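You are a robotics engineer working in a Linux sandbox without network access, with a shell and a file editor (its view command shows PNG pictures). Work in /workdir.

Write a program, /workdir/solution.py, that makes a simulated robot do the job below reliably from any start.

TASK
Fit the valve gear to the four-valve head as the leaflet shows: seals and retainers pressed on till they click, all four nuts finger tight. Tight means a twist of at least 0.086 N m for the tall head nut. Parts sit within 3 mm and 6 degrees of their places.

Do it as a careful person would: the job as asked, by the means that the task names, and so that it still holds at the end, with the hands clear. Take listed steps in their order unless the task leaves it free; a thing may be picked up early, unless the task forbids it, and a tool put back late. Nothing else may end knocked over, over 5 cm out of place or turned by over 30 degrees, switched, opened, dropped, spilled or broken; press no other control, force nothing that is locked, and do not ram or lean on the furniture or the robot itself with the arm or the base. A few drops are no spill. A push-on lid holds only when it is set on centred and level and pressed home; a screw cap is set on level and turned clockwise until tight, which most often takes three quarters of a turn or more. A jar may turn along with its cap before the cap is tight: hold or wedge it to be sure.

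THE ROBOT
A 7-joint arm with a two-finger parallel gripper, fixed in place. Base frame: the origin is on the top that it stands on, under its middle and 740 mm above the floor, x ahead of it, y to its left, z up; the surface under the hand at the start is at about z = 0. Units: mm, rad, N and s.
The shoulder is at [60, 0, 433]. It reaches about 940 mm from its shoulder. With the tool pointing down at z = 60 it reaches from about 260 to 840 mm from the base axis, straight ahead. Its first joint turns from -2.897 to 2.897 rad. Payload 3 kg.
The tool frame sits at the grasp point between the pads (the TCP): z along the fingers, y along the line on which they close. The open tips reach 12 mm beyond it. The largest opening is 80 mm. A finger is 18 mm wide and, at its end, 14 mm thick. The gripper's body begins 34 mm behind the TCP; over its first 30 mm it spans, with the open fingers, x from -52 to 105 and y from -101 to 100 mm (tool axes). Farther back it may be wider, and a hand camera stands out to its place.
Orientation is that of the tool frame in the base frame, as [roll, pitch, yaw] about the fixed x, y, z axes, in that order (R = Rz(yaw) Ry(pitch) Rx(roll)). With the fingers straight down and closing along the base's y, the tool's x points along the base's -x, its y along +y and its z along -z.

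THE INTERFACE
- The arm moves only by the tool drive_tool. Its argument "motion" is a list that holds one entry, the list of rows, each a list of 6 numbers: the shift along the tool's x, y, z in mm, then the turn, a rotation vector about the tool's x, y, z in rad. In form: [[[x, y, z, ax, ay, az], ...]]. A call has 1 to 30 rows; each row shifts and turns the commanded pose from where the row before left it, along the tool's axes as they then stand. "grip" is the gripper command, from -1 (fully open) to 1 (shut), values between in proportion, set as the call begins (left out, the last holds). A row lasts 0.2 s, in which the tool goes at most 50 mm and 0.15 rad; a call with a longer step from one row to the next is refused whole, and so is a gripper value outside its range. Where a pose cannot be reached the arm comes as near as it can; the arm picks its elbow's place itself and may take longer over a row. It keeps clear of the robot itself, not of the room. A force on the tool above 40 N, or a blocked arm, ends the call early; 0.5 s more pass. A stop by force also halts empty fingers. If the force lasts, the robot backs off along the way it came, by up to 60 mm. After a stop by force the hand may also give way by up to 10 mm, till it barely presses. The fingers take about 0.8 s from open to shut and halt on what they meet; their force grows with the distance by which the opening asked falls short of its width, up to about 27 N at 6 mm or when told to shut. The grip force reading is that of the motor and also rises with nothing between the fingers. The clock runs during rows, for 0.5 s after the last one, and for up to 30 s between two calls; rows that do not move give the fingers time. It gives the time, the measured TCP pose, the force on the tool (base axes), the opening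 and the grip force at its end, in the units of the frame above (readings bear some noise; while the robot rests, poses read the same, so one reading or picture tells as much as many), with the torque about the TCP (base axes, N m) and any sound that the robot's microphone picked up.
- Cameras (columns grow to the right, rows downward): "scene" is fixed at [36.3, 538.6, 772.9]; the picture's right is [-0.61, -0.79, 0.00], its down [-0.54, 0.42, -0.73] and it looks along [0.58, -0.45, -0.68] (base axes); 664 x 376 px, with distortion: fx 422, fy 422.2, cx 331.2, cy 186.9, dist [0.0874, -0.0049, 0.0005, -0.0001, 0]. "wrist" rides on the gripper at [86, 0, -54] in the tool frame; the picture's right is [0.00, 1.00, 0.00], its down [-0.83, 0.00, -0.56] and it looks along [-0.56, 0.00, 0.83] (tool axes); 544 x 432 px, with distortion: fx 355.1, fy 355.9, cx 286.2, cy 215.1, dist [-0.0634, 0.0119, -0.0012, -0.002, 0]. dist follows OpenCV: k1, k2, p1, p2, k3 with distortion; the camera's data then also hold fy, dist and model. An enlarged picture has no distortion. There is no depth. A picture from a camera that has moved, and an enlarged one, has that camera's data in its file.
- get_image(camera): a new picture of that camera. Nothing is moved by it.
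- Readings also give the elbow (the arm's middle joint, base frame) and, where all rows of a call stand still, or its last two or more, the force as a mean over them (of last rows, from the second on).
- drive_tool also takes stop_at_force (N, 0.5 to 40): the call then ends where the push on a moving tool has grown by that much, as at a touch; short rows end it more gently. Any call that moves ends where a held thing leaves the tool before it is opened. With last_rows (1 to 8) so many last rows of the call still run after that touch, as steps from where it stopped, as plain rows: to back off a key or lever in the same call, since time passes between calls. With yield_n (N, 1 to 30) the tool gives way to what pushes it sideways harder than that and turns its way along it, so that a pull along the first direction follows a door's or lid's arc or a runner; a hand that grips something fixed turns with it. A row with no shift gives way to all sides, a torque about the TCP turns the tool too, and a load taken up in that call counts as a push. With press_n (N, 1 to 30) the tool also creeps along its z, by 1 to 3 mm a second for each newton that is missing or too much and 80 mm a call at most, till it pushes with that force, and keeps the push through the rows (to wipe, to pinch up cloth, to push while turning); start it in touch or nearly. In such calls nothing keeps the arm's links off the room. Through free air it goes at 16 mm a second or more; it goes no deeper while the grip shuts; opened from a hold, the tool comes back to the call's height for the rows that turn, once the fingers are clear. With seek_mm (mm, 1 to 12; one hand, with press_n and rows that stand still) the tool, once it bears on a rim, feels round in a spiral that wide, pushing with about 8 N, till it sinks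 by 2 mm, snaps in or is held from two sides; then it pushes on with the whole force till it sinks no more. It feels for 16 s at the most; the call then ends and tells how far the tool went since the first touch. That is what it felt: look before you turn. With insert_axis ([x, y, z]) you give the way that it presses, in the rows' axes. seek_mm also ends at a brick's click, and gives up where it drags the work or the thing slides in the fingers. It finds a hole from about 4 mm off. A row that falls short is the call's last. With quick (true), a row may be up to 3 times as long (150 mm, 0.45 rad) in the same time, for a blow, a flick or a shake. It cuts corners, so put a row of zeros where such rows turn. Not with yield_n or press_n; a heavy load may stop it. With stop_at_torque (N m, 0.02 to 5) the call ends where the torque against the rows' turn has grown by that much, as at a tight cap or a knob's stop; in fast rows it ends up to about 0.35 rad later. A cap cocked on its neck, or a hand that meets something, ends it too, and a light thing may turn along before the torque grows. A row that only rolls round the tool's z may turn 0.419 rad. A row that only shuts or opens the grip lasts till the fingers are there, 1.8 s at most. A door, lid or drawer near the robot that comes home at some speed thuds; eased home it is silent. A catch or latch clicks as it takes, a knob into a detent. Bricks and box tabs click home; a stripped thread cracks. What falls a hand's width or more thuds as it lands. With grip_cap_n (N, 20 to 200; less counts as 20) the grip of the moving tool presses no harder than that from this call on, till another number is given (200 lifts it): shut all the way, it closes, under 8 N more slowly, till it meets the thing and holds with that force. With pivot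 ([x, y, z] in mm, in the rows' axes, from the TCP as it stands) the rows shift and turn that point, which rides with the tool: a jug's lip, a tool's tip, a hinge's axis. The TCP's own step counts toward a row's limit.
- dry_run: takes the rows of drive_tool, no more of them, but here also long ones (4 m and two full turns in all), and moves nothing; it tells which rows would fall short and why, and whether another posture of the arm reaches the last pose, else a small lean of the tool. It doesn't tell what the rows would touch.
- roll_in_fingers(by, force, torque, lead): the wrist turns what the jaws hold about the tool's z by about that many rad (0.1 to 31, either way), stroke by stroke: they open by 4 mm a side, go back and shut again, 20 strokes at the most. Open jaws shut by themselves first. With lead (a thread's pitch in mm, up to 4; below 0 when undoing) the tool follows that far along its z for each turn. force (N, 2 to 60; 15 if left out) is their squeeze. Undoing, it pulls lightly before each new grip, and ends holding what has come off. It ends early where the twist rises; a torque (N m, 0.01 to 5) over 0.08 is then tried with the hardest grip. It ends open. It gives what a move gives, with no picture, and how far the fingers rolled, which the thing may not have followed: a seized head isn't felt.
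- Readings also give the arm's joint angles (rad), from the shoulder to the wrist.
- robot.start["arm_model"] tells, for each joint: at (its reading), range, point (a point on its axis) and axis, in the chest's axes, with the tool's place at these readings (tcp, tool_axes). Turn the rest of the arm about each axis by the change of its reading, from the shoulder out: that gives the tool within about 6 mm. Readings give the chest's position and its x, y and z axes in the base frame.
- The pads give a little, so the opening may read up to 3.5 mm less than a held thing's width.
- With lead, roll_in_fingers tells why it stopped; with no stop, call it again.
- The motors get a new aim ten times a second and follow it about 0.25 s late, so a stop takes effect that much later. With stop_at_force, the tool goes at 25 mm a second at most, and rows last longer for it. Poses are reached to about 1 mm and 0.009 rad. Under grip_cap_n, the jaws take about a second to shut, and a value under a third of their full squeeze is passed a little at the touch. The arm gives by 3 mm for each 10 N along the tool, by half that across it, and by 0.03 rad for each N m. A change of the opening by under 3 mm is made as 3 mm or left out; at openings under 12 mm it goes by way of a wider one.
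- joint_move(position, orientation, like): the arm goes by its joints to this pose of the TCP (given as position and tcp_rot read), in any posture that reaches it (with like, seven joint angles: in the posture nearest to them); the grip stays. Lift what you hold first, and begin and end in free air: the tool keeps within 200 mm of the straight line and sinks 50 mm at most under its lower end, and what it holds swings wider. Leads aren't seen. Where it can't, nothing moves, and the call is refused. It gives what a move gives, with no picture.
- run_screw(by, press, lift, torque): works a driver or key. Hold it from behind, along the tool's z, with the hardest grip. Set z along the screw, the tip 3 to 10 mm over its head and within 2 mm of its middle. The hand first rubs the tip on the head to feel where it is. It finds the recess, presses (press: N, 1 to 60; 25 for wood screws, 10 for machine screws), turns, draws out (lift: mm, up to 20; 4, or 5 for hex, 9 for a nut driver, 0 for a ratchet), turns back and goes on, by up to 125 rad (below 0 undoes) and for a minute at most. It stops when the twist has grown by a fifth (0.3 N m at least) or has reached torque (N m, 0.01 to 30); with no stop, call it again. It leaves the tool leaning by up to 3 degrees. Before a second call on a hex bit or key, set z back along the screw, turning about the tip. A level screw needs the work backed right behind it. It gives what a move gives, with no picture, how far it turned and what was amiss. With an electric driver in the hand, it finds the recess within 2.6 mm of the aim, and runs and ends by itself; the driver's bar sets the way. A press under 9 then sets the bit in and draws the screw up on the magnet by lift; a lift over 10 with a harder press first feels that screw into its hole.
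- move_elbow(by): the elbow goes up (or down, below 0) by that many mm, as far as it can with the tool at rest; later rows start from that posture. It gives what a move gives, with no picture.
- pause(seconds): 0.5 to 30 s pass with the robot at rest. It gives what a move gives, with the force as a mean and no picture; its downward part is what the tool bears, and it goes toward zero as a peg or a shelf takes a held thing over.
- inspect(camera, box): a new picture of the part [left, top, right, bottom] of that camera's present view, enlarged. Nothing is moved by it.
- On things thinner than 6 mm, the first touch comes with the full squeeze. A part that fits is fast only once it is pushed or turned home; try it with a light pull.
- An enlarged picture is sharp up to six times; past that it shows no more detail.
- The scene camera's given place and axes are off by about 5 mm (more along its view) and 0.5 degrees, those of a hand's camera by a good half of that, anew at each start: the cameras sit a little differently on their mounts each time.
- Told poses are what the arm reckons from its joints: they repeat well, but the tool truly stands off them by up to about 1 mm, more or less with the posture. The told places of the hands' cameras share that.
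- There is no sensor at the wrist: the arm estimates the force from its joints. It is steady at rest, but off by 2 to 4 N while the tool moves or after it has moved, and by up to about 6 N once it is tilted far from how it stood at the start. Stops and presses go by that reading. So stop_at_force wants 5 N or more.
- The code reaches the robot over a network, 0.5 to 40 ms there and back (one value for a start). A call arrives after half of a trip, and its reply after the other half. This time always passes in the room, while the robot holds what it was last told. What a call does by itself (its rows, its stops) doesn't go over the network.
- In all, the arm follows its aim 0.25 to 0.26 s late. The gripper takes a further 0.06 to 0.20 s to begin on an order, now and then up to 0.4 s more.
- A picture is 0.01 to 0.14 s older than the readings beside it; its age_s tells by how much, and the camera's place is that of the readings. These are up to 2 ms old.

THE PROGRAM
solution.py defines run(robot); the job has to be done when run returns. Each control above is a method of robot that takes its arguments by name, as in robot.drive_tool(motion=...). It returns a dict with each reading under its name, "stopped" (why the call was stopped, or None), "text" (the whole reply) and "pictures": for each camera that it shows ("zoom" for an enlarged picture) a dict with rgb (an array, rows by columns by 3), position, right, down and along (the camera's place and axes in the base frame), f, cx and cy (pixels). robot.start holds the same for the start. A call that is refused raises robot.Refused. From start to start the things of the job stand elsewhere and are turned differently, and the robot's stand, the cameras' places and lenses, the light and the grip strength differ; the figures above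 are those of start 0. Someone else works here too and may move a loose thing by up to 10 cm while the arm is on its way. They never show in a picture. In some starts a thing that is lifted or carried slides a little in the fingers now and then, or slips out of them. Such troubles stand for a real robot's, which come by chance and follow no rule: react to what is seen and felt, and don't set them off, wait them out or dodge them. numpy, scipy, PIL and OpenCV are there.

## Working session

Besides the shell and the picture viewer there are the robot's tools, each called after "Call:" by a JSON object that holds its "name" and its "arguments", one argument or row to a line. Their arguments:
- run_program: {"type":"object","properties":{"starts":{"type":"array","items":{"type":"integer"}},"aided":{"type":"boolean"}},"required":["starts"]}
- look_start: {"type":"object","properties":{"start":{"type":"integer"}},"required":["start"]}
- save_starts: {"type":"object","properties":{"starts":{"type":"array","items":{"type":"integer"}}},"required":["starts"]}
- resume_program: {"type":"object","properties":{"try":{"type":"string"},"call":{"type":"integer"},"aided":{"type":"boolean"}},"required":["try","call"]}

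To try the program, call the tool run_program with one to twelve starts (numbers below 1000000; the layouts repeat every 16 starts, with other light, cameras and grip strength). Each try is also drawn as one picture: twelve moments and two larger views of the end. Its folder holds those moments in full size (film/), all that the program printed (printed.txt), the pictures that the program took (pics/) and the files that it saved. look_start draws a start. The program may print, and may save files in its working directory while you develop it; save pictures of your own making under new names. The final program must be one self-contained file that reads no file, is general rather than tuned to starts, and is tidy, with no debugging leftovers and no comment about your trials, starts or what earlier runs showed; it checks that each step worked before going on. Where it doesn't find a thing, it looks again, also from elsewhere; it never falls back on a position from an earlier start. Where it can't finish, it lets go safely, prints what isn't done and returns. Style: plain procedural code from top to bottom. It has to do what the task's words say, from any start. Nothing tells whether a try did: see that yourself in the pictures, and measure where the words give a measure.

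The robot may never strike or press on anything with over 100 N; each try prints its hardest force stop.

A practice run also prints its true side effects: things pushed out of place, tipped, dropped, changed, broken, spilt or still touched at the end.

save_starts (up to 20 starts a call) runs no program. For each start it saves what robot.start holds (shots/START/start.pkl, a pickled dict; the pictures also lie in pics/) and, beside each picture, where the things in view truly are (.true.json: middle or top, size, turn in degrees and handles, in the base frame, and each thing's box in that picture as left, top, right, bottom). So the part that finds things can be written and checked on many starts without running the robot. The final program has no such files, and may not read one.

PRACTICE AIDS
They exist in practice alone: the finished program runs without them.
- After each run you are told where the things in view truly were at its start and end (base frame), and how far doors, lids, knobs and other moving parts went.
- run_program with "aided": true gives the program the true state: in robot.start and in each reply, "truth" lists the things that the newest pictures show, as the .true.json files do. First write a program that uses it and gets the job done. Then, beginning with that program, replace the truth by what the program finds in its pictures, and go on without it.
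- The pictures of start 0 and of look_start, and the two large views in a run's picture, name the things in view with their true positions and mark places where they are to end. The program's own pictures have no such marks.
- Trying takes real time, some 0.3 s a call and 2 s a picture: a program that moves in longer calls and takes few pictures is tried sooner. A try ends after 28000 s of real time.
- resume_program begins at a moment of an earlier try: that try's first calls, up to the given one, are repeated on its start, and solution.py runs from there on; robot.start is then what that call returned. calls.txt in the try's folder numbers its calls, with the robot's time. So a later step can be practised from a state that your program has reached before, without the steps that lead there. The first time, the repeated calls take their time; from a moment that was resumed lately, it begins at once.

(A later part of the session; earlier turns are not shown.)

View /tmp/m.png

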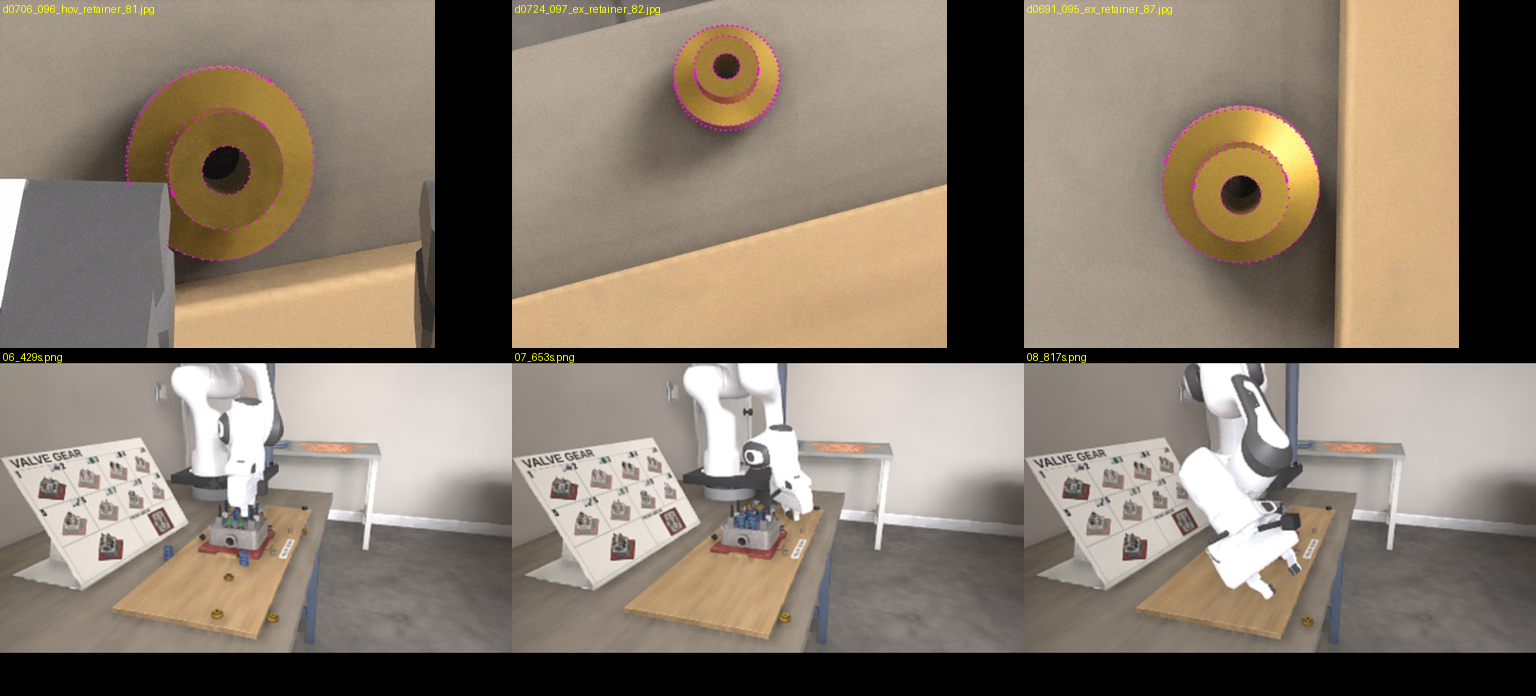

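```bash
cd /workdir; ls; wc -l src/*.py; cat dev/off.py; cat mk.sh
```

```text
data
dev
exp
lg.sh
mk.sh
mont.sh
pics
runs
shots
solution.py
src
src_028
src_031
src_033
src_034
src_036
src_038
src_044
src_045
src_046
start0
   255 src/10_shapes.py
   164 src/20_vision.py
   188 src/30_robot.py
    68 src/40_scene.py
   175 src/45_ways.py
   320 src/50_parts.py
   419 src/60_grasp.py
   406 src/70_fit.py
  1995 total
"""offline helpers: load saved debug pictures into the program's state"""
import sys, glob, pickle, os, re
sys.path.insert(0, '/workdir')
import numpy as np, cv2
import solution as P
from solution import *
P.log = lambda *a: None
P.save = lambda *a, **k: None
TRUTH = pickle.load(open('/workdir/data/truth.pkl', 'rb'))
NAMES = {'valve spring':'spring','camshaft':'camshaft','hollow dowel':'dowel','rocker carrier':'carrier','stem seal':'seal','spring retainer':'retainer','tall head nut':'nut'}
_cur = [None]
def state(run, name='survey'):
    restore(None, '/workdir/runs/%s/%s.pkl' % (run, name)); _cur[0] = run
def load(f, kind=None, near=None):
    run = f.split('/')[-2]
    if _cur[0] != run: state(run)
    d, poses = pickle.load(open(f, 'rb'))
    S.update({k: v for k, v in d['state'].items() if v is not None}); S['gap'] = d['gap']; S['tool'] = d['tool']
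    S['things'] = [dict(kind=k, T=T, share=1, tries=0) for k, T in d['things']]
    S['held'] = d['held'] and dict(kind=d['held'][0], G=d['held'][1])
    pic = dict(rgb=cv2.imdecode(d['jpg'], 1), f=d['f'], c=d['c'], T=d['T'], tool=d['tool'], screens=placed(hand_solids(d['gap']), d['tool']))
    return pic, poses
def nearest(kind, p, within=30):
    c = [t for t in S['things'] if t['kind'] == kind and np.linalg.norm(t['T'][:3, 3] - p) < within]
    return min(c, key=lambda t: np.linalg.norm(t['T'][:3, 3] - p)) if c else None
def truth(f, kind, p):
    s = int(re.search(r'start(\d+)', f).group(1)) % 16
    c = [t for t in TRUTH[s] if NAMES.get(t['name']) == kind]
    return min(c, key=lambda t: np.linalg.norm(np.array(t['centre']) - p)) if c else None
def sheet(ims, cols=4, scale=0.7, out='/tmp/m.png'):
    ims = [cv2.resize(i, None, fx=scale, fy=scale, interpolation=cv2.INTER_AREA) for i in ims]
    h, w = max(i.shape[0] for i in ims), max(i.shape[1] for i in ims)
    M = np.zeros((h * ((len(ims) + cols - 1) // cols), w * min(cols, len(ims)), 3), np.uint8)
    for j, i in enumerate(ims): M[j // cols * h:j // cols * h + i.shape[0], j % cols * w:j % cols * w + i.shape[1]] = i
    cv2.imwrite(out, M[..., ::-1])
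def label(im, text):
    im = im.copy(); cv2.putText(im, text, (4, 20), 0, 0.6, (255, 255, 0), 2); return im
#!/bin/bash
cd /workdir
if [ "$1" = final ]; then cat src/*.py | grep -v '#D$' > solution.py
elif [ "$1" = debug ]; then cat src/*.py exp/dbg.py > solution.py
else cat src/*.py exp/dbg.py exp/$1.py > solution.py; fi
python3 -c "import solution" && wc -l solution.py
```

```bash
cd /workdir; cat src/60_grasp.py
```

```text
# ---------------------------------------------------------------- taking parts and setting them down

# For fitting: the height of the finger tips over the part's origin, the width there, and the headings in the part's frame.
# The camshaft is held between its gear and the flange next to it, so that the fingers stay clear of the valves.
ROUND = range(0, 360, 10)
GRIPS = dict(seal=(-3.5, 13, ROUND), spring=(3, 23, ROUND), retainer=(2.2, 13, ROUND), dowel=(3, 12, ROUND),
             nut=(-2, 13, range(0, 360, 60)), camshaft=(11.7, 26.8, (0, 180)), carrier=(30.5, 17.1, (90, 270)))
TILTS = np.radians([-32, -25, -20, -15, -10, -5, 0, 5, 10, 15, 20, 25, 30, 35, 40, 45, 50])


def clasp(point, heading, tilt, x, z):
    """The tool in a part's frame, holding it so that this point of it is at x, z between the pads."""
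    return facing(point, np.radians(heading), np.radians(tilt)) @ shift(-x, 0, -z)


def fitting_grips(kind, rolls=range(0, 360, 6)):
    """The grips by which a part goes into its seat. A grip is the tool's pose in the part's frame, a width and a price."""
    tips, width, headings = GRIPS[kind]
    if kind == 'camshaft':
        return [(clasp((0, -45.6, 0), h, t, 0, 12 + tips), width, 0) for h in headings for t in rolls]
    return [(clasp((0, 0, tips), h, 0, 0, 12), width, 0) for h in headings]


def turning_grips(kind, T):
    """Square grips by which a part can be moved to a better place or turned over."""
    if kind == 'camshaft':
        return ([(H, width, 4) for H, width, _ in fitting_grips(kind)]
                + [(spin('y', a) @ clasp((0, 0, 0), h, t, 0, z), 26, 7) for a in np.radians(range(0, 360, 10))
                   for h in (90, 270) for t in range(-50, 51, 5) for z in (4, 7, 10)])
    if kind == 'carrier':
        return [(clasp((0, 0, 34), h, t, 0, z), *((17.1, 4) if h % 180 else (55.4, 4.5)))
                for h in (0, 90, 180, 270) for t in range(-50, 51, 5) for z in (7, 9)]
    half, radius = SMALL[kind]
    up, out = T[2, :3], []
    F = spin('z', np.arctan2(up[1], up[0]) if np.hypot(*up[:2]) > 0.05 else 0) @ shift(z=-1.25 * (kind == 'retainer'))
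    across, endwise = (F, 2 * radius + 1.5 * (kind == 'nut'), range(0, 360, 15)), (F @ spin('x', np.pi / 2), 2 * half, (0, 180))
    offsets = [(shift(-x, 0, -z), 4 + 0.01 * x ** 2 + 0.05 * z) for x in (-4, -2, 0, 2, 4) for z in (5, 7, 9)]
    for E, width, headings in (across, endwise):
        for H in (E @ clasp((0, 0, 0), h, t, 0, 0) for h in headings for t in range(0, 360, 5)):
            if up @ H[:3, 2] < -0.62 and abs(up @ H[:3, 1]) < 0.45:
                out += [(H @ offset, width, price) for offset, price in offsets]
    return out


def freeing_grips(kind, T):
    """Grips from any side and with less room to spare, for a small part that has to be got out of a tight place."""
    ends, out = [np.split(corners, 2) for _, corners in MODELS[kind]['solids']], []
    points = np.concatenate([np.linspace(a, b, int(abs(b - a)[0, 2] / 1.3) + 2).reshape(-1, 3) for a, b in ends])
    offsets = np.array([(x, 0, z) for x in range(-9, 10, 3) for z in (6, 8, *range(10, 18))])
    for tool in (facing(T[:3, 3], h, t) for h in np.radians(range(0, 360, 10)) for t in np.radians(range(-50, 51, 10))):
        for H in (inverse(T) @ tool @ spin('x', lean) for lean in (-0.4, -0.2, 0, 0.2, 0.4)):
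            x, y, z = np.moveaxis(points @ H[:3, :3] + offsets[:, None], 2, 0)
            depth = np.minimum(np.minimum(8.77 - abs(x), 12 - z), (17.8 - abs(x) - z) * 0.71)  # inside the pads' outline
            sides = np.where(depth > -0.7, [y, -y], -99)
            extent = sides.max(2)
            touching = sides > extent[..., None] - 0.5
            hold = (touching * depth).max(2).min(0)
            contacts = (touching * (x + 1j * z)).sum(2) / touching.sum(2)
            width, centre = extent.sum(0), (extent[0] - extent[1]) / 2
            price = 6 + 6 / np.maximum(hold, 0.1) + 0.2 * abs(contacts[0] - contacts[1]) + 0.3 * abs(width - 2 * min(SMALL[kind]))
            out += [(H @ pose((0, centre[i], 0) - offsets[i]), round(width[i]) - 3, price[i])
                    for i in np.flatnonzero((hold > 0.8) & (width > 10))]
    return out


def opening(width):
    return min(width + 8, 80)


def tried(thing, tools):
    """A price for each tool pose that is turned like one that has failed on this part."""
    return sum(3.0 * (np.sum(tools[:, :3, :3] * failed[:3, :3], (1, 2)) > 2.9) for failed in thing['failed'])


def rate(thing, grips, price):
    """The price of each grip, with what it takes to reach it and how near it comes to other things."""
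    T, (tools, widths, own_price) = thing['T'], map(np.array, zip(*grips))
    tools = T @ tools
    price = np.where(tools[:, 2, 2] < -0.62, price + own_price + 6 * tools[:, 2, 1] ** 2 + tried(thing, tools), np.inf)
    if thing['kind'] == 'camshaft':
        price += 4 * (1 - tools[:, 2, 2] ** 2)  # a slanted hand may set it rolling
    others, own = obstacles(thing), relief(shapes(thing['kind'], T), T[:3, 3], 260, 1, 0.3, 0)[0]
    for margin, spacing, fine in ((0, 30, np.inf), (0, 2.5, np.inf), (0.7, 2.5, 3), (2, 2.5, 2), (4, 2.5, 0.8), (7, 2.5, 0.3)):
        heights, corner, cell = relief(others, T[:3, 3], 260, 1, margin, min(margin + 0.3, 1.0))
        chart = np.maximum(heights, own), corner, cell
        for width in set(widths[np.isfinite(price)]):
            i = np.flatnonzero(np.isfinite(price) & (widths == width))
            price[i[headroom(chart, tools[i], hand_points(opening(width), spacing)) <= 0]] += fine
        i = np.flatnonzero(np.isfinite(price))
        if spacing == 30 and len(i):
            _, first, same = np.unique(tools[i, :3, :3].reshape(-1, 9).round(2), axis=0, return_index=True, return_inverse=True)
            reach, over = (reachable(shift(z=z) @ tools[i[first]])[1] for z in (0, 45))
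            price[i] += (reach + 0.3 * np.minimum(over, 5))[same.ravel()]
        elif len(i):
            price[price > price.min() + min(fine, 6) + 0.1] = np.inf
    return price


def outcomes(kind, grips):
    """For each grip the best way to set the part down: how much remains to be done then, and the tool's tilt."""
    G = inverse(np.array([grip[0] for grip in grips]))
    corners, hand, left = corners_of(kind)[::3], hand_points(30, 30), []
    for tilt in TILTS:
        up = facing((0, 0, 0), 0, tilt)[2]
        row = up @ G
        drop = (row[:, :3] @ corners.T).min(1) + row[:, 3] - (hand @ up[:3]).min() + 1
        lean = np.degrees(np.arccos(np.clip(row[:, 2], -1, 1)))
        if kind in ('spring', 'dowel'):
            lean = np.minimum(lean, 180 - lean)
        if kind == 'camshaft':
            todo = (row[:, 1] / 0.1) ** 2
        else:
            rests = ((0, 35, 0), (129, 12, 4), (180, 15, 7)) if kind == 'retainer' else ((0, 14, 0), (90, 12, 4), (180, 14, 7))
            todo = np.min([more + ((lean - at) / within) ** 2 for at, within, more in rests], 0)
        left.append(todo + (np.maximum(drop, 0) / 2.5) ** 2 + 0.3 * tilt ** 2)
    return np.min(left, 0), TILTS[np.argmin(left, 0)]


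def approach(kind, seat, G):
    """Of the turns of a held part in its seat that leave room for the fingers, the easiest: its price and the part's pose."""
    turns = (0, np.pi)
    if kind in SMALL:
        heading = dict(dowel=-25, nut=78 if seat[0, 3] * seat[1, 3] > 0 else -18).get(kind, 90)
        turns = np.radians((heading, heading + 180)) - np.arctan2(-G[0, 1], -G[0, 0])
    seats = np.array([seat @ spin('z', a) for a in turns])
    if kind == 'camshaft':  # where the hand would lean too far, it goes in upright and the lobes are turned up afterwards
        seats = np.array([seat @ spin('y', np.arctan2(G[2, 0], -G[2, 2]) * (G[2, 2] > -0.9))])
    tools = S['head'] @ seats @ inverse(G)
    price = reachable(shift(z=30) @ tools)[1] + (kind == 'nut') * np.minimum(reachable(tools @ spin('z', 1.1))[1], 99)
    return price.min(), seats[price.argmin()]


def plan(thing, seat):
    """How to take a part: straight to its seat if it can be, else to a free place where it will stand better."""
    kind, T = thing['kind'], thing['T']
    if kind in ('spring', 'dowel') and T[2, 2] < 0:
        T = thing['T'] = T @ spin('x', np.pi)
    way = dict(price=np.inf)
    if seat is not None:
        grips, price = fitting_grips(kind), 0.0
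        if kind == 'camshaft':
            price = np.array([approach(kind, seat, inverse(H))[0] + min(5 + 5 * H[2, 2], 1) for H, _, _ in grips])
        price = rate(thing, grips, price)
        H, width, _ = grips[price.argmin()]
        way = dict(price=price.min(), H=H, width=width, direct=True, tilt=0.0)
    for source, worth_trying in ((turning_grips, 4), (freeing_grips, 11 if kind in SMALL else np.inf)):
        if way['price'] > worth_trying:
            grips = source(kind, T)
            left, tilts = outcomes(kind, grips)
            price = rate(thing, grips, left)
            H, width, _ = grips[price.argmin()]
            if price.min() < way['price']:
                way = dict(price=price.min(), H=H, width=width, direct=False, tilt=tilts[price.argmin()])
    return way if np.isfinite(way['price']) else None


def closeup(thing, radius):
    kind = thing['kind']
    span = 2 * radius + (30 if kind == 'spring' else 20 if kind in SMALL else 115)
    return screened(photo(middle(kind, thing['T']), span), thing)


def examine(thing):
    """Look closely at a part, from a second side if need be. False if it isn't there."""
    kind, T, radius = thing['kind'], thing['T'], 25 if thing['tries'] else 14
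    unlike, by = (0, 0, -1), 0.15
    for _ in range(2):
        if view(middle(kind, T), 170 if kind in SMALL else 240, unlike=unlike, by=by):
            pic = closeup(thing, radius)
            worth, share, seen = identify(kind, T[:3, 3], [pic], radius, [T])
            save('ex_%s_%d' % (kind, share * 100), pic, [(MODELS[kind], seen)]); log('  examine', kind, round(worth), round(share, 2), seen[:3, 3], (seen - T)[:3, 3], round(np.degrees(angle(seen[:3, 2], (0, 0, 1)))))  #D
            if share > SURE[kind]:
                thing.update(T=seen, pic=pic, share=max(share, thing['share']))
                return True
            unlike = pic['T'][:3, 2]
        by = 0.6
    refute(thing)
    return False


def refute(thing):
    """Forget a part that isn't there. If it surely was, it counts as lost."""
    forget(thing)
    S['refuted'].append((thing['kind'], thing['T']))
    if surety(thing) > BEYOND_DOUBT:
        S['lost'][thing['kind']] = thing['T'][:3, 3]


def alike(kind, T, near):
    """Of the poses that look the same as T, the nearest to the given one."""
    count = dict(carrier=2, nut=6).get(kind, 360)
    turns = np.outer(np.arange(count) * 2 * np.pi / count, (0, 0, 1))
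    if kind == 'camshaft':
        turns = np.outer(np.linspace(-0.1, 0.1, 21), (0, 1, 0))
    flips = [np.eye(4)] + [spin('x', np.pi)] * (kind in ('spring', 'dowel'))
    options = np.concatenate([(T @ F)[:3, :3] @ twist(turns) for F in flips])
    return pose(T[:3, 3], options[np.sum(options * near[:3, :3], (1, 2)).argmax()])


def aim_at(thing, seat):
    """Plan a grip and check the part's place from just above it. The plan comes back, or None."""
    kind = thing['kind']
    for _ in range(3):
        way = plan(thing, seat)
        thing['blocked'] = way is None
        if way is None:
            log('  BLOCKED')  #D
            return None
        log('  plan', round(way['price'], 2), 'width', way['width'], 'tool z', (thing['T'] @ way['H'])[:3, 2], 'G', inverse(way['H'])[:3, 3], 'direct' if way['direct'] else 'set %d' % np.degrees(way['tilt']))  #D
        tool = thing['T'] @ way['H']
        if not travel(shift(z=28) @ tool, opening(way['width'])):
            break
        pics = [closeup(thing, 10), thing['pic']]
        T = refined(kind, identify(kind, thing['T'][:3, 3], pics, 6, [thing['T']])[2], pics[:1])
        share = support(kind, T, pics[:1])
        save('hov_%s_%d' % (kind, share * 100), pics[0], [(MODELS[kind], T)]); log('  hover', round(share, 2), T[:3, 3] - thing['T'][:3, 3], round(np.degrees(angle(T[:3, 2], (0, 0, 1)))))  #D
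        if share < SURE[kind] - 0.08:
            break
        thing['T'] = alike(kind, T, thing['T'])
        if apart(thing['T'] @ way['H'], tool) < 2 and askew(thing['T'] @ way['H'], tool) < 0.06:
            return way
    log('  AIM FAILED')  #D
    thing['failed'].append(tool)
    return None


def draw_out(corners):
    """Draw a held part with these corners sideways from under the robot's stand, whose top overhangs the bench."""
    sides = STAND[0][0][:4]
    ways = 20 - (corners @ sides[:, :3].T - sides[:, 3]).min(0)
    if ways.min() > 0:
        log('  draw out', ways)  #D
        drive(pose(sides[ways.argmin(), :3] * ways.min()) @ S['aim'], step=5, stop_at_force=12)


def take(thing, seat):
    """Pick a part up. False if it isn't in the hand afterwards."""
    thing['blocked'] = False
    way = examine(thing) and aim_at(thing, seat)
    if not way:
        return False
    kind, goal, width = thing['kind'], thing['T'] @ way['H'], way['width']
    if drive(shift(z=20) @ goal, step=5, stop_at_force=10):
        settle(goal, step=3, stop_at_force=10)
    G, (squeeze, empty) = inverse(way['H']), (5, 6) if kind == 'seal' else (0, 2)
    G[[0, 2], 3] = (inverse(S['tool']) @ thing['T'])[[0, 2], 3]
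    log('  miss', vec(inverse(goal) @ S['tool']), 'arm', arm_room(S['joints']).round(), arm_room(postures(goal)[0]).round())  #D
    if apart(S['tool'], goal) < 2.5:
        jaws(squeeze)
        log('  gap', S['gap'], 'of', width); S['lifted'] = S['t']  #D
        if max(empty, (width - 7) * way['direct']) < S['gap'] < width + 6:
            S['held'] = {**thing, **way, 'G': G, 'empty': empty}
            if rise(goal[2, 3] + 14, 4, stop_at_force=18) or not S['held']:
                forget(thing)
                if S['held']:
                    draw_out(corners_of(kind, S['tool'] @ G))
                return S['held'] is not None
        let_go(opening(width))
    log('  TAKE FAILED')  #D
    thing['failed'].append(goal)
    rise(goal[2, 3] + 35)
    return False


def pushes(thing):
    """Ways to push a part into the open with one finger, each with its price, the tool's pose behind it and its shift."""
    T, corners, hand, others = thing['T'], corners_of(thing['kind'], thing['T']), hand_points(80, 2.5), obstacles(thing)
    low, top, upper = corners[:, 2].min(), corners[:, 2].max(), hand[hand[:, 2] < -10]
    tight, roomy = (relief(others, T[:3, 3], 380, 1, margin, 1) for margin in (0.5, 3))
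    at_tips = relief([s for s in others if s is not STAND[0]] + shapes(thing['kind'], T), T[:3, 3], 380, 1, 0.5, 1)
    room = (cv2.distanceTransform((tight[0] < top + 30).astype(np.uint8), cv2.DIST_L2, 5), *tight[1:])
    for d in level(circle(1, n=24), 0):
        track = np.array([pose(k * d) for k in range(15, 131, 5)])
        clear = (headroom(tight, track, corners + (0, 0, 2.5)) > 0) & [on_table(T[:3, 3] + 1.5 * U[:3, 3]) for U in track]
        track, behind = track[:np.argmin([*clear, False])], T[:3, 3] + d * ((corners - T[:3, 3]) @ d).min()
        tips = np.array([pose((*(behind - b * d)[:2], z)) for b in range(4, 26, 3) for z in np.linspace(low + 5, top - 1, 3)])
        turns = [facing((0, 0, 0), np.arctan2(d[1], d[0]) + k * np.pi / 2, tilt) @ spin('x', lean) @ shift(0, side * 47, -12)
                 for k in range(4) for tilt in TILTS for lean in (-0.3, -0.15, 0, 0.15, 0.3) for side in (-1, 1)]
        tools = (tips[:, None] @ turns).reshape(-1, 4, 4)
        for chart, points in ((at_tips, hand[::60]), (tight, upper[::60]), (at_tips, hand), (tight, upper),
                              (tight, hand - (0, 0, 25))):
            tools = tools[headroom(chart, tools, points) > 0]
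        tools = tools[np.argsort(tools[:, 2, 3] + 20 * tools[:, 2, 2])[:150]]
        if len(tools) and len(track):
            count = np.cumprod([headroom(tight, U @ tools, hand) > 0 for U in track], 0).sum(0)
            moves = track[count - 1]
            price = reachable(tools)[1] + reachable(moves @ tools)[1] + 2 * (headroom(roomy, tools, upper) < 0)
            price += (tools[:, 2, 3] - low + np.maximum(above(room, (moves @ T)[:, :3, 3] * (1, 1, 0)), -110)) / 10
            price += tried(thing, tools)
            yield from (way for way, n in zip(zip(price, tools, moves), count) if n and np.isfinite(way[0]))


def shove(thing):
    """Push a part that no grip reaches to a roomier place. False if there is no way to."""
    _, tool, move = min(pushes(thing), key=lambda way: way[0], default=(0, None, None))
    log('  shove', tool is not None and (move[:3, 3], vec(tool)))  #D
    if tool is None:
        return False
    thing['failed'].append(tool)
    if not travel(shift(z=15) @ tool @ shift(z=-25), 80):
        return False
    if drive(tool @ shift(z=-25), tool, step=3, stop_at_force=8):
        drive(move @ tool, step=5, stop_at_force=12)
        thing.update(T=pose((S['tool'] - tool)[:3, 3] * (1, 1, 0)) @ thing['T'], failed=[])
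        drive(pose(-4 * unit(move[:3, 3])) @ S['aim'])
    drive(S['aim'] @ shift(z=-25), step=10)
    rise(S['aim'][2, 3] + 20)
    return True


def drag(thing):
    """Draw a part that is hemmed in between the valves to the head's middle, with the shut fingers pressed on top of it."""
    corners, hand = corners_of(thing['kind'], thing['T']), hand_points(0, 2.5)
    x, y, _ = apply(inverse(S['head']), thing['T'][:3, 3])
    top = corners[corners[:, 2] > corners[:, 2].max() - 1].mean(0)
    track = [S['head'] @ shift(-x * min(k, 1), -y * max(k - 1, 0)) @ inverse(S['head']) for k in np.linspace(0, 2, 9)]
    offsets = np.array([(a, b, -12) for a in (-8, -4, 0, 4, 8) for b in range(-12, 13, 4)])
    turns = [facing(top, h, t) @ spin('x', lean) for h in bearing(S['head']) + np.radians(range(0, 360, 15))
             for t in (-0.3, 0, 0.3) for lean in (-0.15, 0, 0.15)]
    tools = np.array([R @ pose(offset) for R in turns for offset in offsets])
    price = (reachable(turns)[1][:, None] + np.hypot(offsets[:, 0] / 3, offsets[:, 1] / 8)).ravel()
    price += tried(thing, tools) + 10 * (1 + tools[:, 2, 2])
    tight, roomy = (relief(obstacles(thing), top, 260, 1, margin, 0.5) for margin in (0.7, 2.5))
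    clear = (headroom(tight, tools, hand) > 0) & (headroom(tight, track[1] @ tools, hand) > 0) & np.isfinite(price)
    if abs(x) > 36 or abs(y) > 38 or np.hypot(x, y) < 3 or not clear.any():
        return False
    tools, price = tools[clear], price[clear]
    count = np.cumprod([headroom(tight, U @ tools, hand) > 0 for U in track], 0).sum(0)
    best = np.argmin(price - count + 2 * (headroom(roomy, tools, hand) < 0))
    tool = tools[best]
    log('  drag', round(price[best], 1), count[best], round(x), round(y), vec(inverse(S['head']) @ tool), inverse(tool) @ (*top, 1))  #D
    thing['failed'].append(tool)
    if travel(shift(z=15) @ tool, 1) and settle(shift(z=6) @ tool, step=3, stop_at_force=8):
        drive(shift(z=-3) @ tool, step=1, stop_at_force=6)
        start = shift(z=S['tool'][2, 3] - tool[2, 3] - 1.5) @ tool
        log('    on top', (S['tool'] - tool)[:3, 3], round(S['force'], 1))  #D
        drive(start)
        drive(*[U @ start for U in track[:count[best]]], step=3, stop_at_force=12)
        log('    dragged', apply(inverse(S['head']), S['tool'][:3, 3] - tool[:3, 3] + thing['T'][:3, 3]), round(S['force'], 1))  #D
        thing['T'] = pose((S['tool'] - tool)[:3, 3] * (0.7, 0.7, 0)) @ thing['T']
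    rise(S['aim'][2, 3] + 35, 5)
    return True


def free_place(held):
    """A tool pose that sets the held part on a clear part of the board, off the table's edge and easy to take again."""
    kind, G, head, here = held['kind'], held['G'], S['head'][:2, 3], S['tool'][:2, 3]
    big, upright = kind not in SMALL, facing((0, 0, 0), 0, held['tilt'])
    corners = np.concatenate([corners for _, corners in shapes(kind, G)])
    height = -min(apply(upright, corners)[:, 2].min(), apply(upright, hand_points(30, 30))[:, 2].min() - 1)
    spot = np.array([(x, y, BOARD_TOP) for x in range(-300, 301, 15) for y in range(-110, 96, 15)], float)
    places, edge = apply(S['board'], spot), np.minimum(349 - np.abs(spot[:, 0]), 139 - np.abs(spot[:, 1] + 10))
    heights, corner, cell = relief(obstacles(), head, 420, 3, 1, 0)
    room = cv2.distanceTransform((heights < BOARD_TOP + 2).astype(np.uint8), cv2.DIST_L2, 5) * cell
    room = -above((room, corner, cell), places * (1, 1, 0))
    price = np.maximum((100 if big else 65) - np.minimum(room, edge + 15), 0) / 12
    price += (np.maximum(np.abs(np.hypot(places[:, 0] - 60, places[:, 1]) - 480) - 90, 0) / 70) ** 2
    price += (np.linalg.norm(places[:, :2] - here, axis=1) + np.linalg.norm(places[:, :2] - head, axis=1)) / 400
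    price += 2.0 * ((places[:, :2] - head) @ (here - head) < -1500) + np.maximum(-spot[:, 1], 0) / 60
    price += [sum(1.5 * (np.linalg.norm(p - q) < 50) for q in S['used']) for p in places]
    chosen = []
    for i in np.argsort(price):
        if room[i] > (66 if big else 24) and edge[i] > (60 if big else 20) and len(chosen) < 20:
            chosen += [i] * all(np.linalg.norm(places[i] - places[j]) > 25 for j in chosen)
    if not chosen:
        return None
    turns = [spin('z', a) @ upright for a in np.radians(np.arange(0, 360, 15))]
    tools = np.array([pose(places[i] + (*-(R @ G)[:2, 3], height)) @ R for i in chosen for R in turns])
    Q, ease = reachable(tools)
    price = np.repeat(price[chosen], len(turns)) + ease + 0.2 * np.abs(Q - S['joints']).max(1)
    chart, hand = relief(obstacles(), head, 600, 2, 6, 0.5), hand_points(opening(held['width']), 5)
    price[headroom(chart, tools, hand) < 0] = np.inf
    if kind == 'camshaft':
        price += 3 * np.abs((inverse(S['board']) @ tools @ G)[:, 0, 1])  # so that it would roll along the board, not off it
    again = []
    for T in tools @ G:
        axis = np.arctan2(T[1, 2], T[0, 2])
        if big:
            again.append([pose(T[:3, 3]) @ spin('z', np.arctan2(-T[0, 1], T[1, 1])) @ H for H, _, _ in fitting_grips(kind, [0])])
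        else:
            tilts = (0.85, -0.55) if abs(T[2, 2]) < 0.8 else (0, 0)
            again.append([facing(T[:3, 3] + (0, 0, 15), axis + k * np.pi, tilt) for k, tilt in enumerate(tilts)])
    again = np.reshape(again, (-1, 4, 4))
    awkward = (headroom(chart, again, hand) < 0) | (again[:, 2, 2] > -0.62)
    price += np.minimum(reachable(again)[1] + 3 * awkward, 4).reshape(len(tools), -1).min(1)
    return tools[price.argmin()] if np.isfinite(price.min()) else None


def let_go(gap):
    S['held'] = None
    jaws(gap)


def set_down():
    """Put the held part on a free place and let go of it. The part comes back as a loose thing, or None if it was lost."""
    held = S['held']
    for _ in range(3):
        goal = free_place(held)
        log('  place', goal is not None and vec(inverse(S['head']) @ goal @ held['G']))  #D
        if goal is not None and travel(shift(z=15) @ goal) or not S['held']:
            break
        S['used'].append((S['tool'] if goal is None else goal @ held['G'])[:3, 3])
    else:
        goal = None
    if not S['held']:
        return None
    if goal is None:
        drive(pose((*S['aim'][:2, 3], 15), S['aim'][:3, :3]), step=3, stop_at_force=8)
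    else:
        drive(shift(z=-1) @ goal, step=3, stop_at_force=8)
    log('  set', 'arm', arm_room(S['joints']).round(), arm_room(postures(S['tool'])[0]).round())  #D
    thing = add(held['kind'], S['tool'] @ held['G'], tries=held['tries'] + 1)
    S['lost'].pop(held['kind'], None)
    S['used'].append(thing['T'][:3, 3])
    let_go(opening(held['width']))
    rise(S['aim'][2, 3] + 35, 10)
    return thing
```

```bash
cd /workdir; cat src/45_ways.py
```

```text
# ---------------------------------------------------------------- keeping clear

def shapes(kind, T):
    return placed(MODELS[kind]['solids'], T)


def fitted_shapes(but=None):
    return [solid for kind, seat in S['fitted'] if seat is not but for solid in shapes(kind, S['head'] @ seat)]


def loose_shapes(but=None):
    return [solid for thing in S['things'] if thing is not but for solid in shapes(thing['kind'], thing['T'])]


def fixtures(but=None):
    """The solids of all that stands higher than the board and stays where it is."""
    return shapes('head', S['head']) + placed(RIM, S['head']) + shapes('leaflet', S['leaflet']) + STAND + fitted_shapes(but)


def obstacles(but=None):
    """All known solids, but for one loose thing or the part in one seat."""
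    return fixtures(but) + shapes('board', S['board']) + loose_shapes(but)


def relief(solids, centre, half, cell, wider, higher):
    """A height map of the table with the solids on it, each made wider and higher by a margin."""
    n = int(half / cell)
    corner = np.asarray(centre[:2]) - n * cell
    heights = np.full((2 * n + 1,) * 2, higher, np.float32)
    for planes, corners in solids:
        lo = np.maximum((corners.min(0)[:2] - 1.5 * wider - corner) / cell, 0).astype(int)
        hi = np.minimum((corners.max(0)[:2] + 1.5 * wider - corner) / cell + 2, 2 * n + 1).astype(int)
        if np.all(hi > lo):
            nx, ny, nz, d = planes.T
            x, y = (corner[k] + cell * np.arange(lo[k], hi[k]) for k in (0, 1))
            room = d + wider * np.hypot(nx, ny) + higher * np.abs(nz) - x[:, None, None] * nx - y[:, None] * ny
            up = nz > -1e-4
            top, bottom = (room[..., up] / np.maximum(nz[up], 1e-4)).min(2), (room[..., ~up] / nz[~up]).max(2)
            patch = heights[lo[0]:hi[0], lo[1]:hi[1]]
            np.maximum(patch, np.where(top > bottom, top, -99), out=patch, casting='unsafe')
    return heights, corner, cell


def above(chart, P):
    heights, corner, cell = chart
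    i = np.clip((P[..., :2] - corner) / cell + 0.5, 0, len(heights) - 1).astype(np.int16)
    return P[..., 2] - heights[i[..., 0], i[..., 1]]


def headroom(chart, tools, points):
    """How high each tool pose keeps these points of the tool over a height map."""
    chunks = (tools[i:i + 100] for i in range(0, len(tools), 100))
    lows = [above(chart, points @ T[:, :3, :3].transpose(0, 2, 1) + T[:, None, :3, 3]).min(1) for T in chunks]
    return np.concatenate(lows + [[]])


def surface(solids, spacing):
    """Points all over the solids' surfaces."""
    out = []
    for planes, corners in solids:
        axes = [np.linspace(a, b, int((b - a) / spacing) + 2) for a, b in zip(corners.min(0), corners.max(0))]
        grid = np.stack(np.meshgrid(*axes), -1).reshape(-1, 3)
        depth = (grid @ planes[:, :3].T - planes[:, 3]).max(1)
        out += [grid[(depth < 1e-6) & (depth > -0.6 * spacing)], corners]
    return np.concatenate(out)


def hand_points(gap, spacing):
    """The fingers, the hand's body, its camera and the wrist as points in the tool frame."""
    camera = [(25, -46), (74, -60), (100, -47), (115, -70), (92, -89), (25, -89)]
    bulk = [block(-24, 24, -104, 104, -50, -32), block(-34, 34, -104, 104, -108, -50), block(-55, -24, -20, 20, -88, -44.5),
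            loft(*([(x, y, z) for x, z in camera[1:5]] for y in (-18, 18))), block(24, 90, -18, 18, -92, -58),
            block(-52, 52, -90, 52, -150, -108)]
    return np.r_[surface(hand_solids(gap)[1:], spacing), surface([piece[1:] for piece in bulk], 4 + 1.5 * spacing)]


def arm_room(Q, moved=0):
    """How far the wrist and the forearm's bulge stay off the head, less an allowance that grows as the hand leans."""
    _, R, joints, axes = forward(Q)
    links = np.array([joints[:, 5] + side * axes[:, 5] - back * axes[:, 4] + moved for side in (0, 90) for back in (0, 60, 120)])
    gaps = np.maximum(np.abs(apply(inverse(S['head']), links)) - (42, 54, 130), 0)
    return np.linalg.norm(gaps, axis=2).min(0) - 50 - 70 * np.hypot(R[:, 0, 2], R[:, 1, 2])


def reachable(tools):
    """Joint angles for the tool poses, and a price for each: low for an easy posture, endless where there is none."""
    Q, ok = postures(tools)
    _, _, joints, _ = forward(Q)
    arm = np.stack([joints[:, 6], joints[:, 5]] + [joints[:, 5] * k + joints[:, 3] * (1 - k) for k in (0.8, 0.6, 0.4)], 1)
    ok &= above(relief(shapes('leaflet', S['leaflet']) + STAND[:1], (300, 0), 1000, 20, 70, 70), arm).min(1) > 0
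    lo, hi = S['arm']['range'].T
    room = np.minimum(Q - lo, hi - Q)
    room[:, 3] = np.minimum(room[:, 3], Q[:, 3] - 0.62)
    price = (np.maximum(0.45 - room, 0) ** 2).sum(1) * 8 + 0.3 * np.abs(Q[:, 2]) + 0.1 * np.abs(Q[:, 4])
    price += 4 * np.maximum(np.abs(Q[:, 4]) - Q[:, 5] - 0.9, 0)  # a wrist that is straight and rolled may flip over
    spare = arm_room(Q)
    return Q, np.where(ok & (room[:, 3] > 0) & (spare > -10), price + np.maximum(20 - spare, 0) / 6, np.inf)


def swing(goal, chart, points):
    """Go to a pose by the joints, into its usual posture. On the way the shoulder lifts the hand clear of the height map."""
    (Q,), (price,) = reachable(goal)
    for lift in np.arange(0, 0.8, 0.1) if price < 6 else ():
        via = (S['joints'] + Q) / 2 - (0, lift, 0, 0, 0, 0, 0)
        p, R, _, _ = forward(np.r_[np.linspace(S['joints'], via, 20), np.linspace(via, Q, 20)])
        way = np.array([pose(*step) for step in zip(p + np.linspace(S['tool'][:3, 3] - p[0], 0, 40), R)])
        if headroom(chart, way, points).min() > -5:
            log('    swing', round(lift, 1), S['joints'], Q)  #D
            return (not lift or by_joints(way[20], via)) and by_joints(goal, Q)
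    log('    NO SWING', S['joints'], Q)  #D
    return False


def arrived(goal):
    return apart(S['tool'], goal) < 5 and askew(S['tool'], goal) < 0.04


def travel(goal, gap=None):
    """Go to a pose, or to the nearest height above it, hopping over whatever is in the way. A part is carried low."""
    Q = postures(goal)[0][0]
    steps = int(max(np.abs(Q - S['joints']).max() / 0.08, apart(goal, S['aim']) / 20)) + 2
    share = np.linspace(0, 1, steps)[:, None]
    between = S['joints'] + share * (Q - S['joints'])
    arc, R, _, _ = forward(between)
    p = arc + (1 - share) * (S['aim'][:3, 3] - arc[0]) + share * (goal[:3, 3] - arc[-1])
    p[:, 2:] = (1 - share) * p[0, 2] + share * p[-1, 2]
    points, held = hand_points(80 if gap else S['gap'], 7), S['held']
    if held:
        points = np.r_[points, surface(shapes(held['kind'], held['G']), 7)]
        p[1:-1, 2] = min(p[0, 2], p[-1, 2])
    way = np.array([S['aim']] + [pose(*step) for step in zip(p[1:-1], R[1:-1])] + [goal])
    heights, corner, cell = relief(obstacles(), (p[0] + p[-1]) / 2, apart(way[0], goal) + 300, 4, 12, 10)
    unseen = 36 if any(kind == 'carrier' for kind, _ in S['fitted']) else 52  # the top of a part that has been moved
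    chart = np.maximum(heights, unseen), corner, cell
    need = p[:, 2] - np.min([headroom(chart, way, points), 1.5 * arm_room(between, p - arc), np.zeros(steps)], 0)
    steps_off = np.abs(np.arange(steps) - np.arange(steps)[:, None])
    way[:, 2, 3] = (need - 25 * np.maximum(steps_off - (need > p[:, 2]), 0)).max(1)
    if not rise(way[0, 2, 3], 25):
        return False
    verdict = S['robot'].dry_run(motion=[rows_along(way[np.linspace(0, steps - 1, min(steps, 30)).astype(int)])])['text']
    if 'short' in verdict: log('    dry', steps, verdict[:30], verdict[verdict.find('(') - 12:])  #D
    if 'another posture' in verdict:
        moved = swing(way[-1], chart, points) and (gap is None or jaws(gap))
    else:
        moved = drive(*way[1:], gap=gap)
    strayed = np.abs(Q - S['joints']).max() > (2 if held or way[-1, 2, 3] < 120 else 0.6)
    if moved and S['held'] is held and (strayed or not arrived(way[-1])):
        log('    strayed', arrived(way[-1]))  #D
        swing(way[-1], chart, points)
    S['aim'] = blend(S['aim'], S['tool'], 0.25)
    return moved and S['held'] is held and arrived(way[-1])


def vantage(target, distance, unlike=(0, 0, -1), by=0.0, headings=None):
    """An easy tool pose from which the camera has a free view of the target, so far off the given direction."""
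    headings = np.radians(np.arange(0, 360, 15)) if headings is None else headings
    options = [(h, t, k) for h in headings for t in (-0.25, 0, 0.2, 0.4, 0.59, 0.8) for k in (1, 1.35)]
    tools = np.array([viewpoint(target, h, t, distance * k) for h, t, k in options])
    cameras, solids = tools @ S['camera'], fixtures()
    Q, price = reachable(tools)
    price += [3 * abs(angle(C[:3, 2], unlike) - by) + 3 * (k - 1) for C, (_, _, k) in zip(cameras, options)]
    price += 0.25 * np.abs(Q - S['joints']).max(1)
    price[headroom(relief(obstacles(), target, 500, 4, 15, 15), tools, hand_points(80, 7)) < 0] = np.inf
    around = np.asarray(target) + level(circle(12, n=6), 0)
    for i in np.argsort(price)[:60]:
        price[i] += hidden(around, cameras[i, :3, 3], [s for s in solids if (s[0][:, :3] @ target - s[0][:, 3]).max() > 14]).sum()
    return tools[price.argmin()] if np.isfinite(price.min()) else None


def view(target, distance, **wishes):
    """Bring the camera to where it sees the target."""
    goal = vantage(target, distance, **wishes)
    return goal is not None and travel(goal, None if S['held'] else 80)
```

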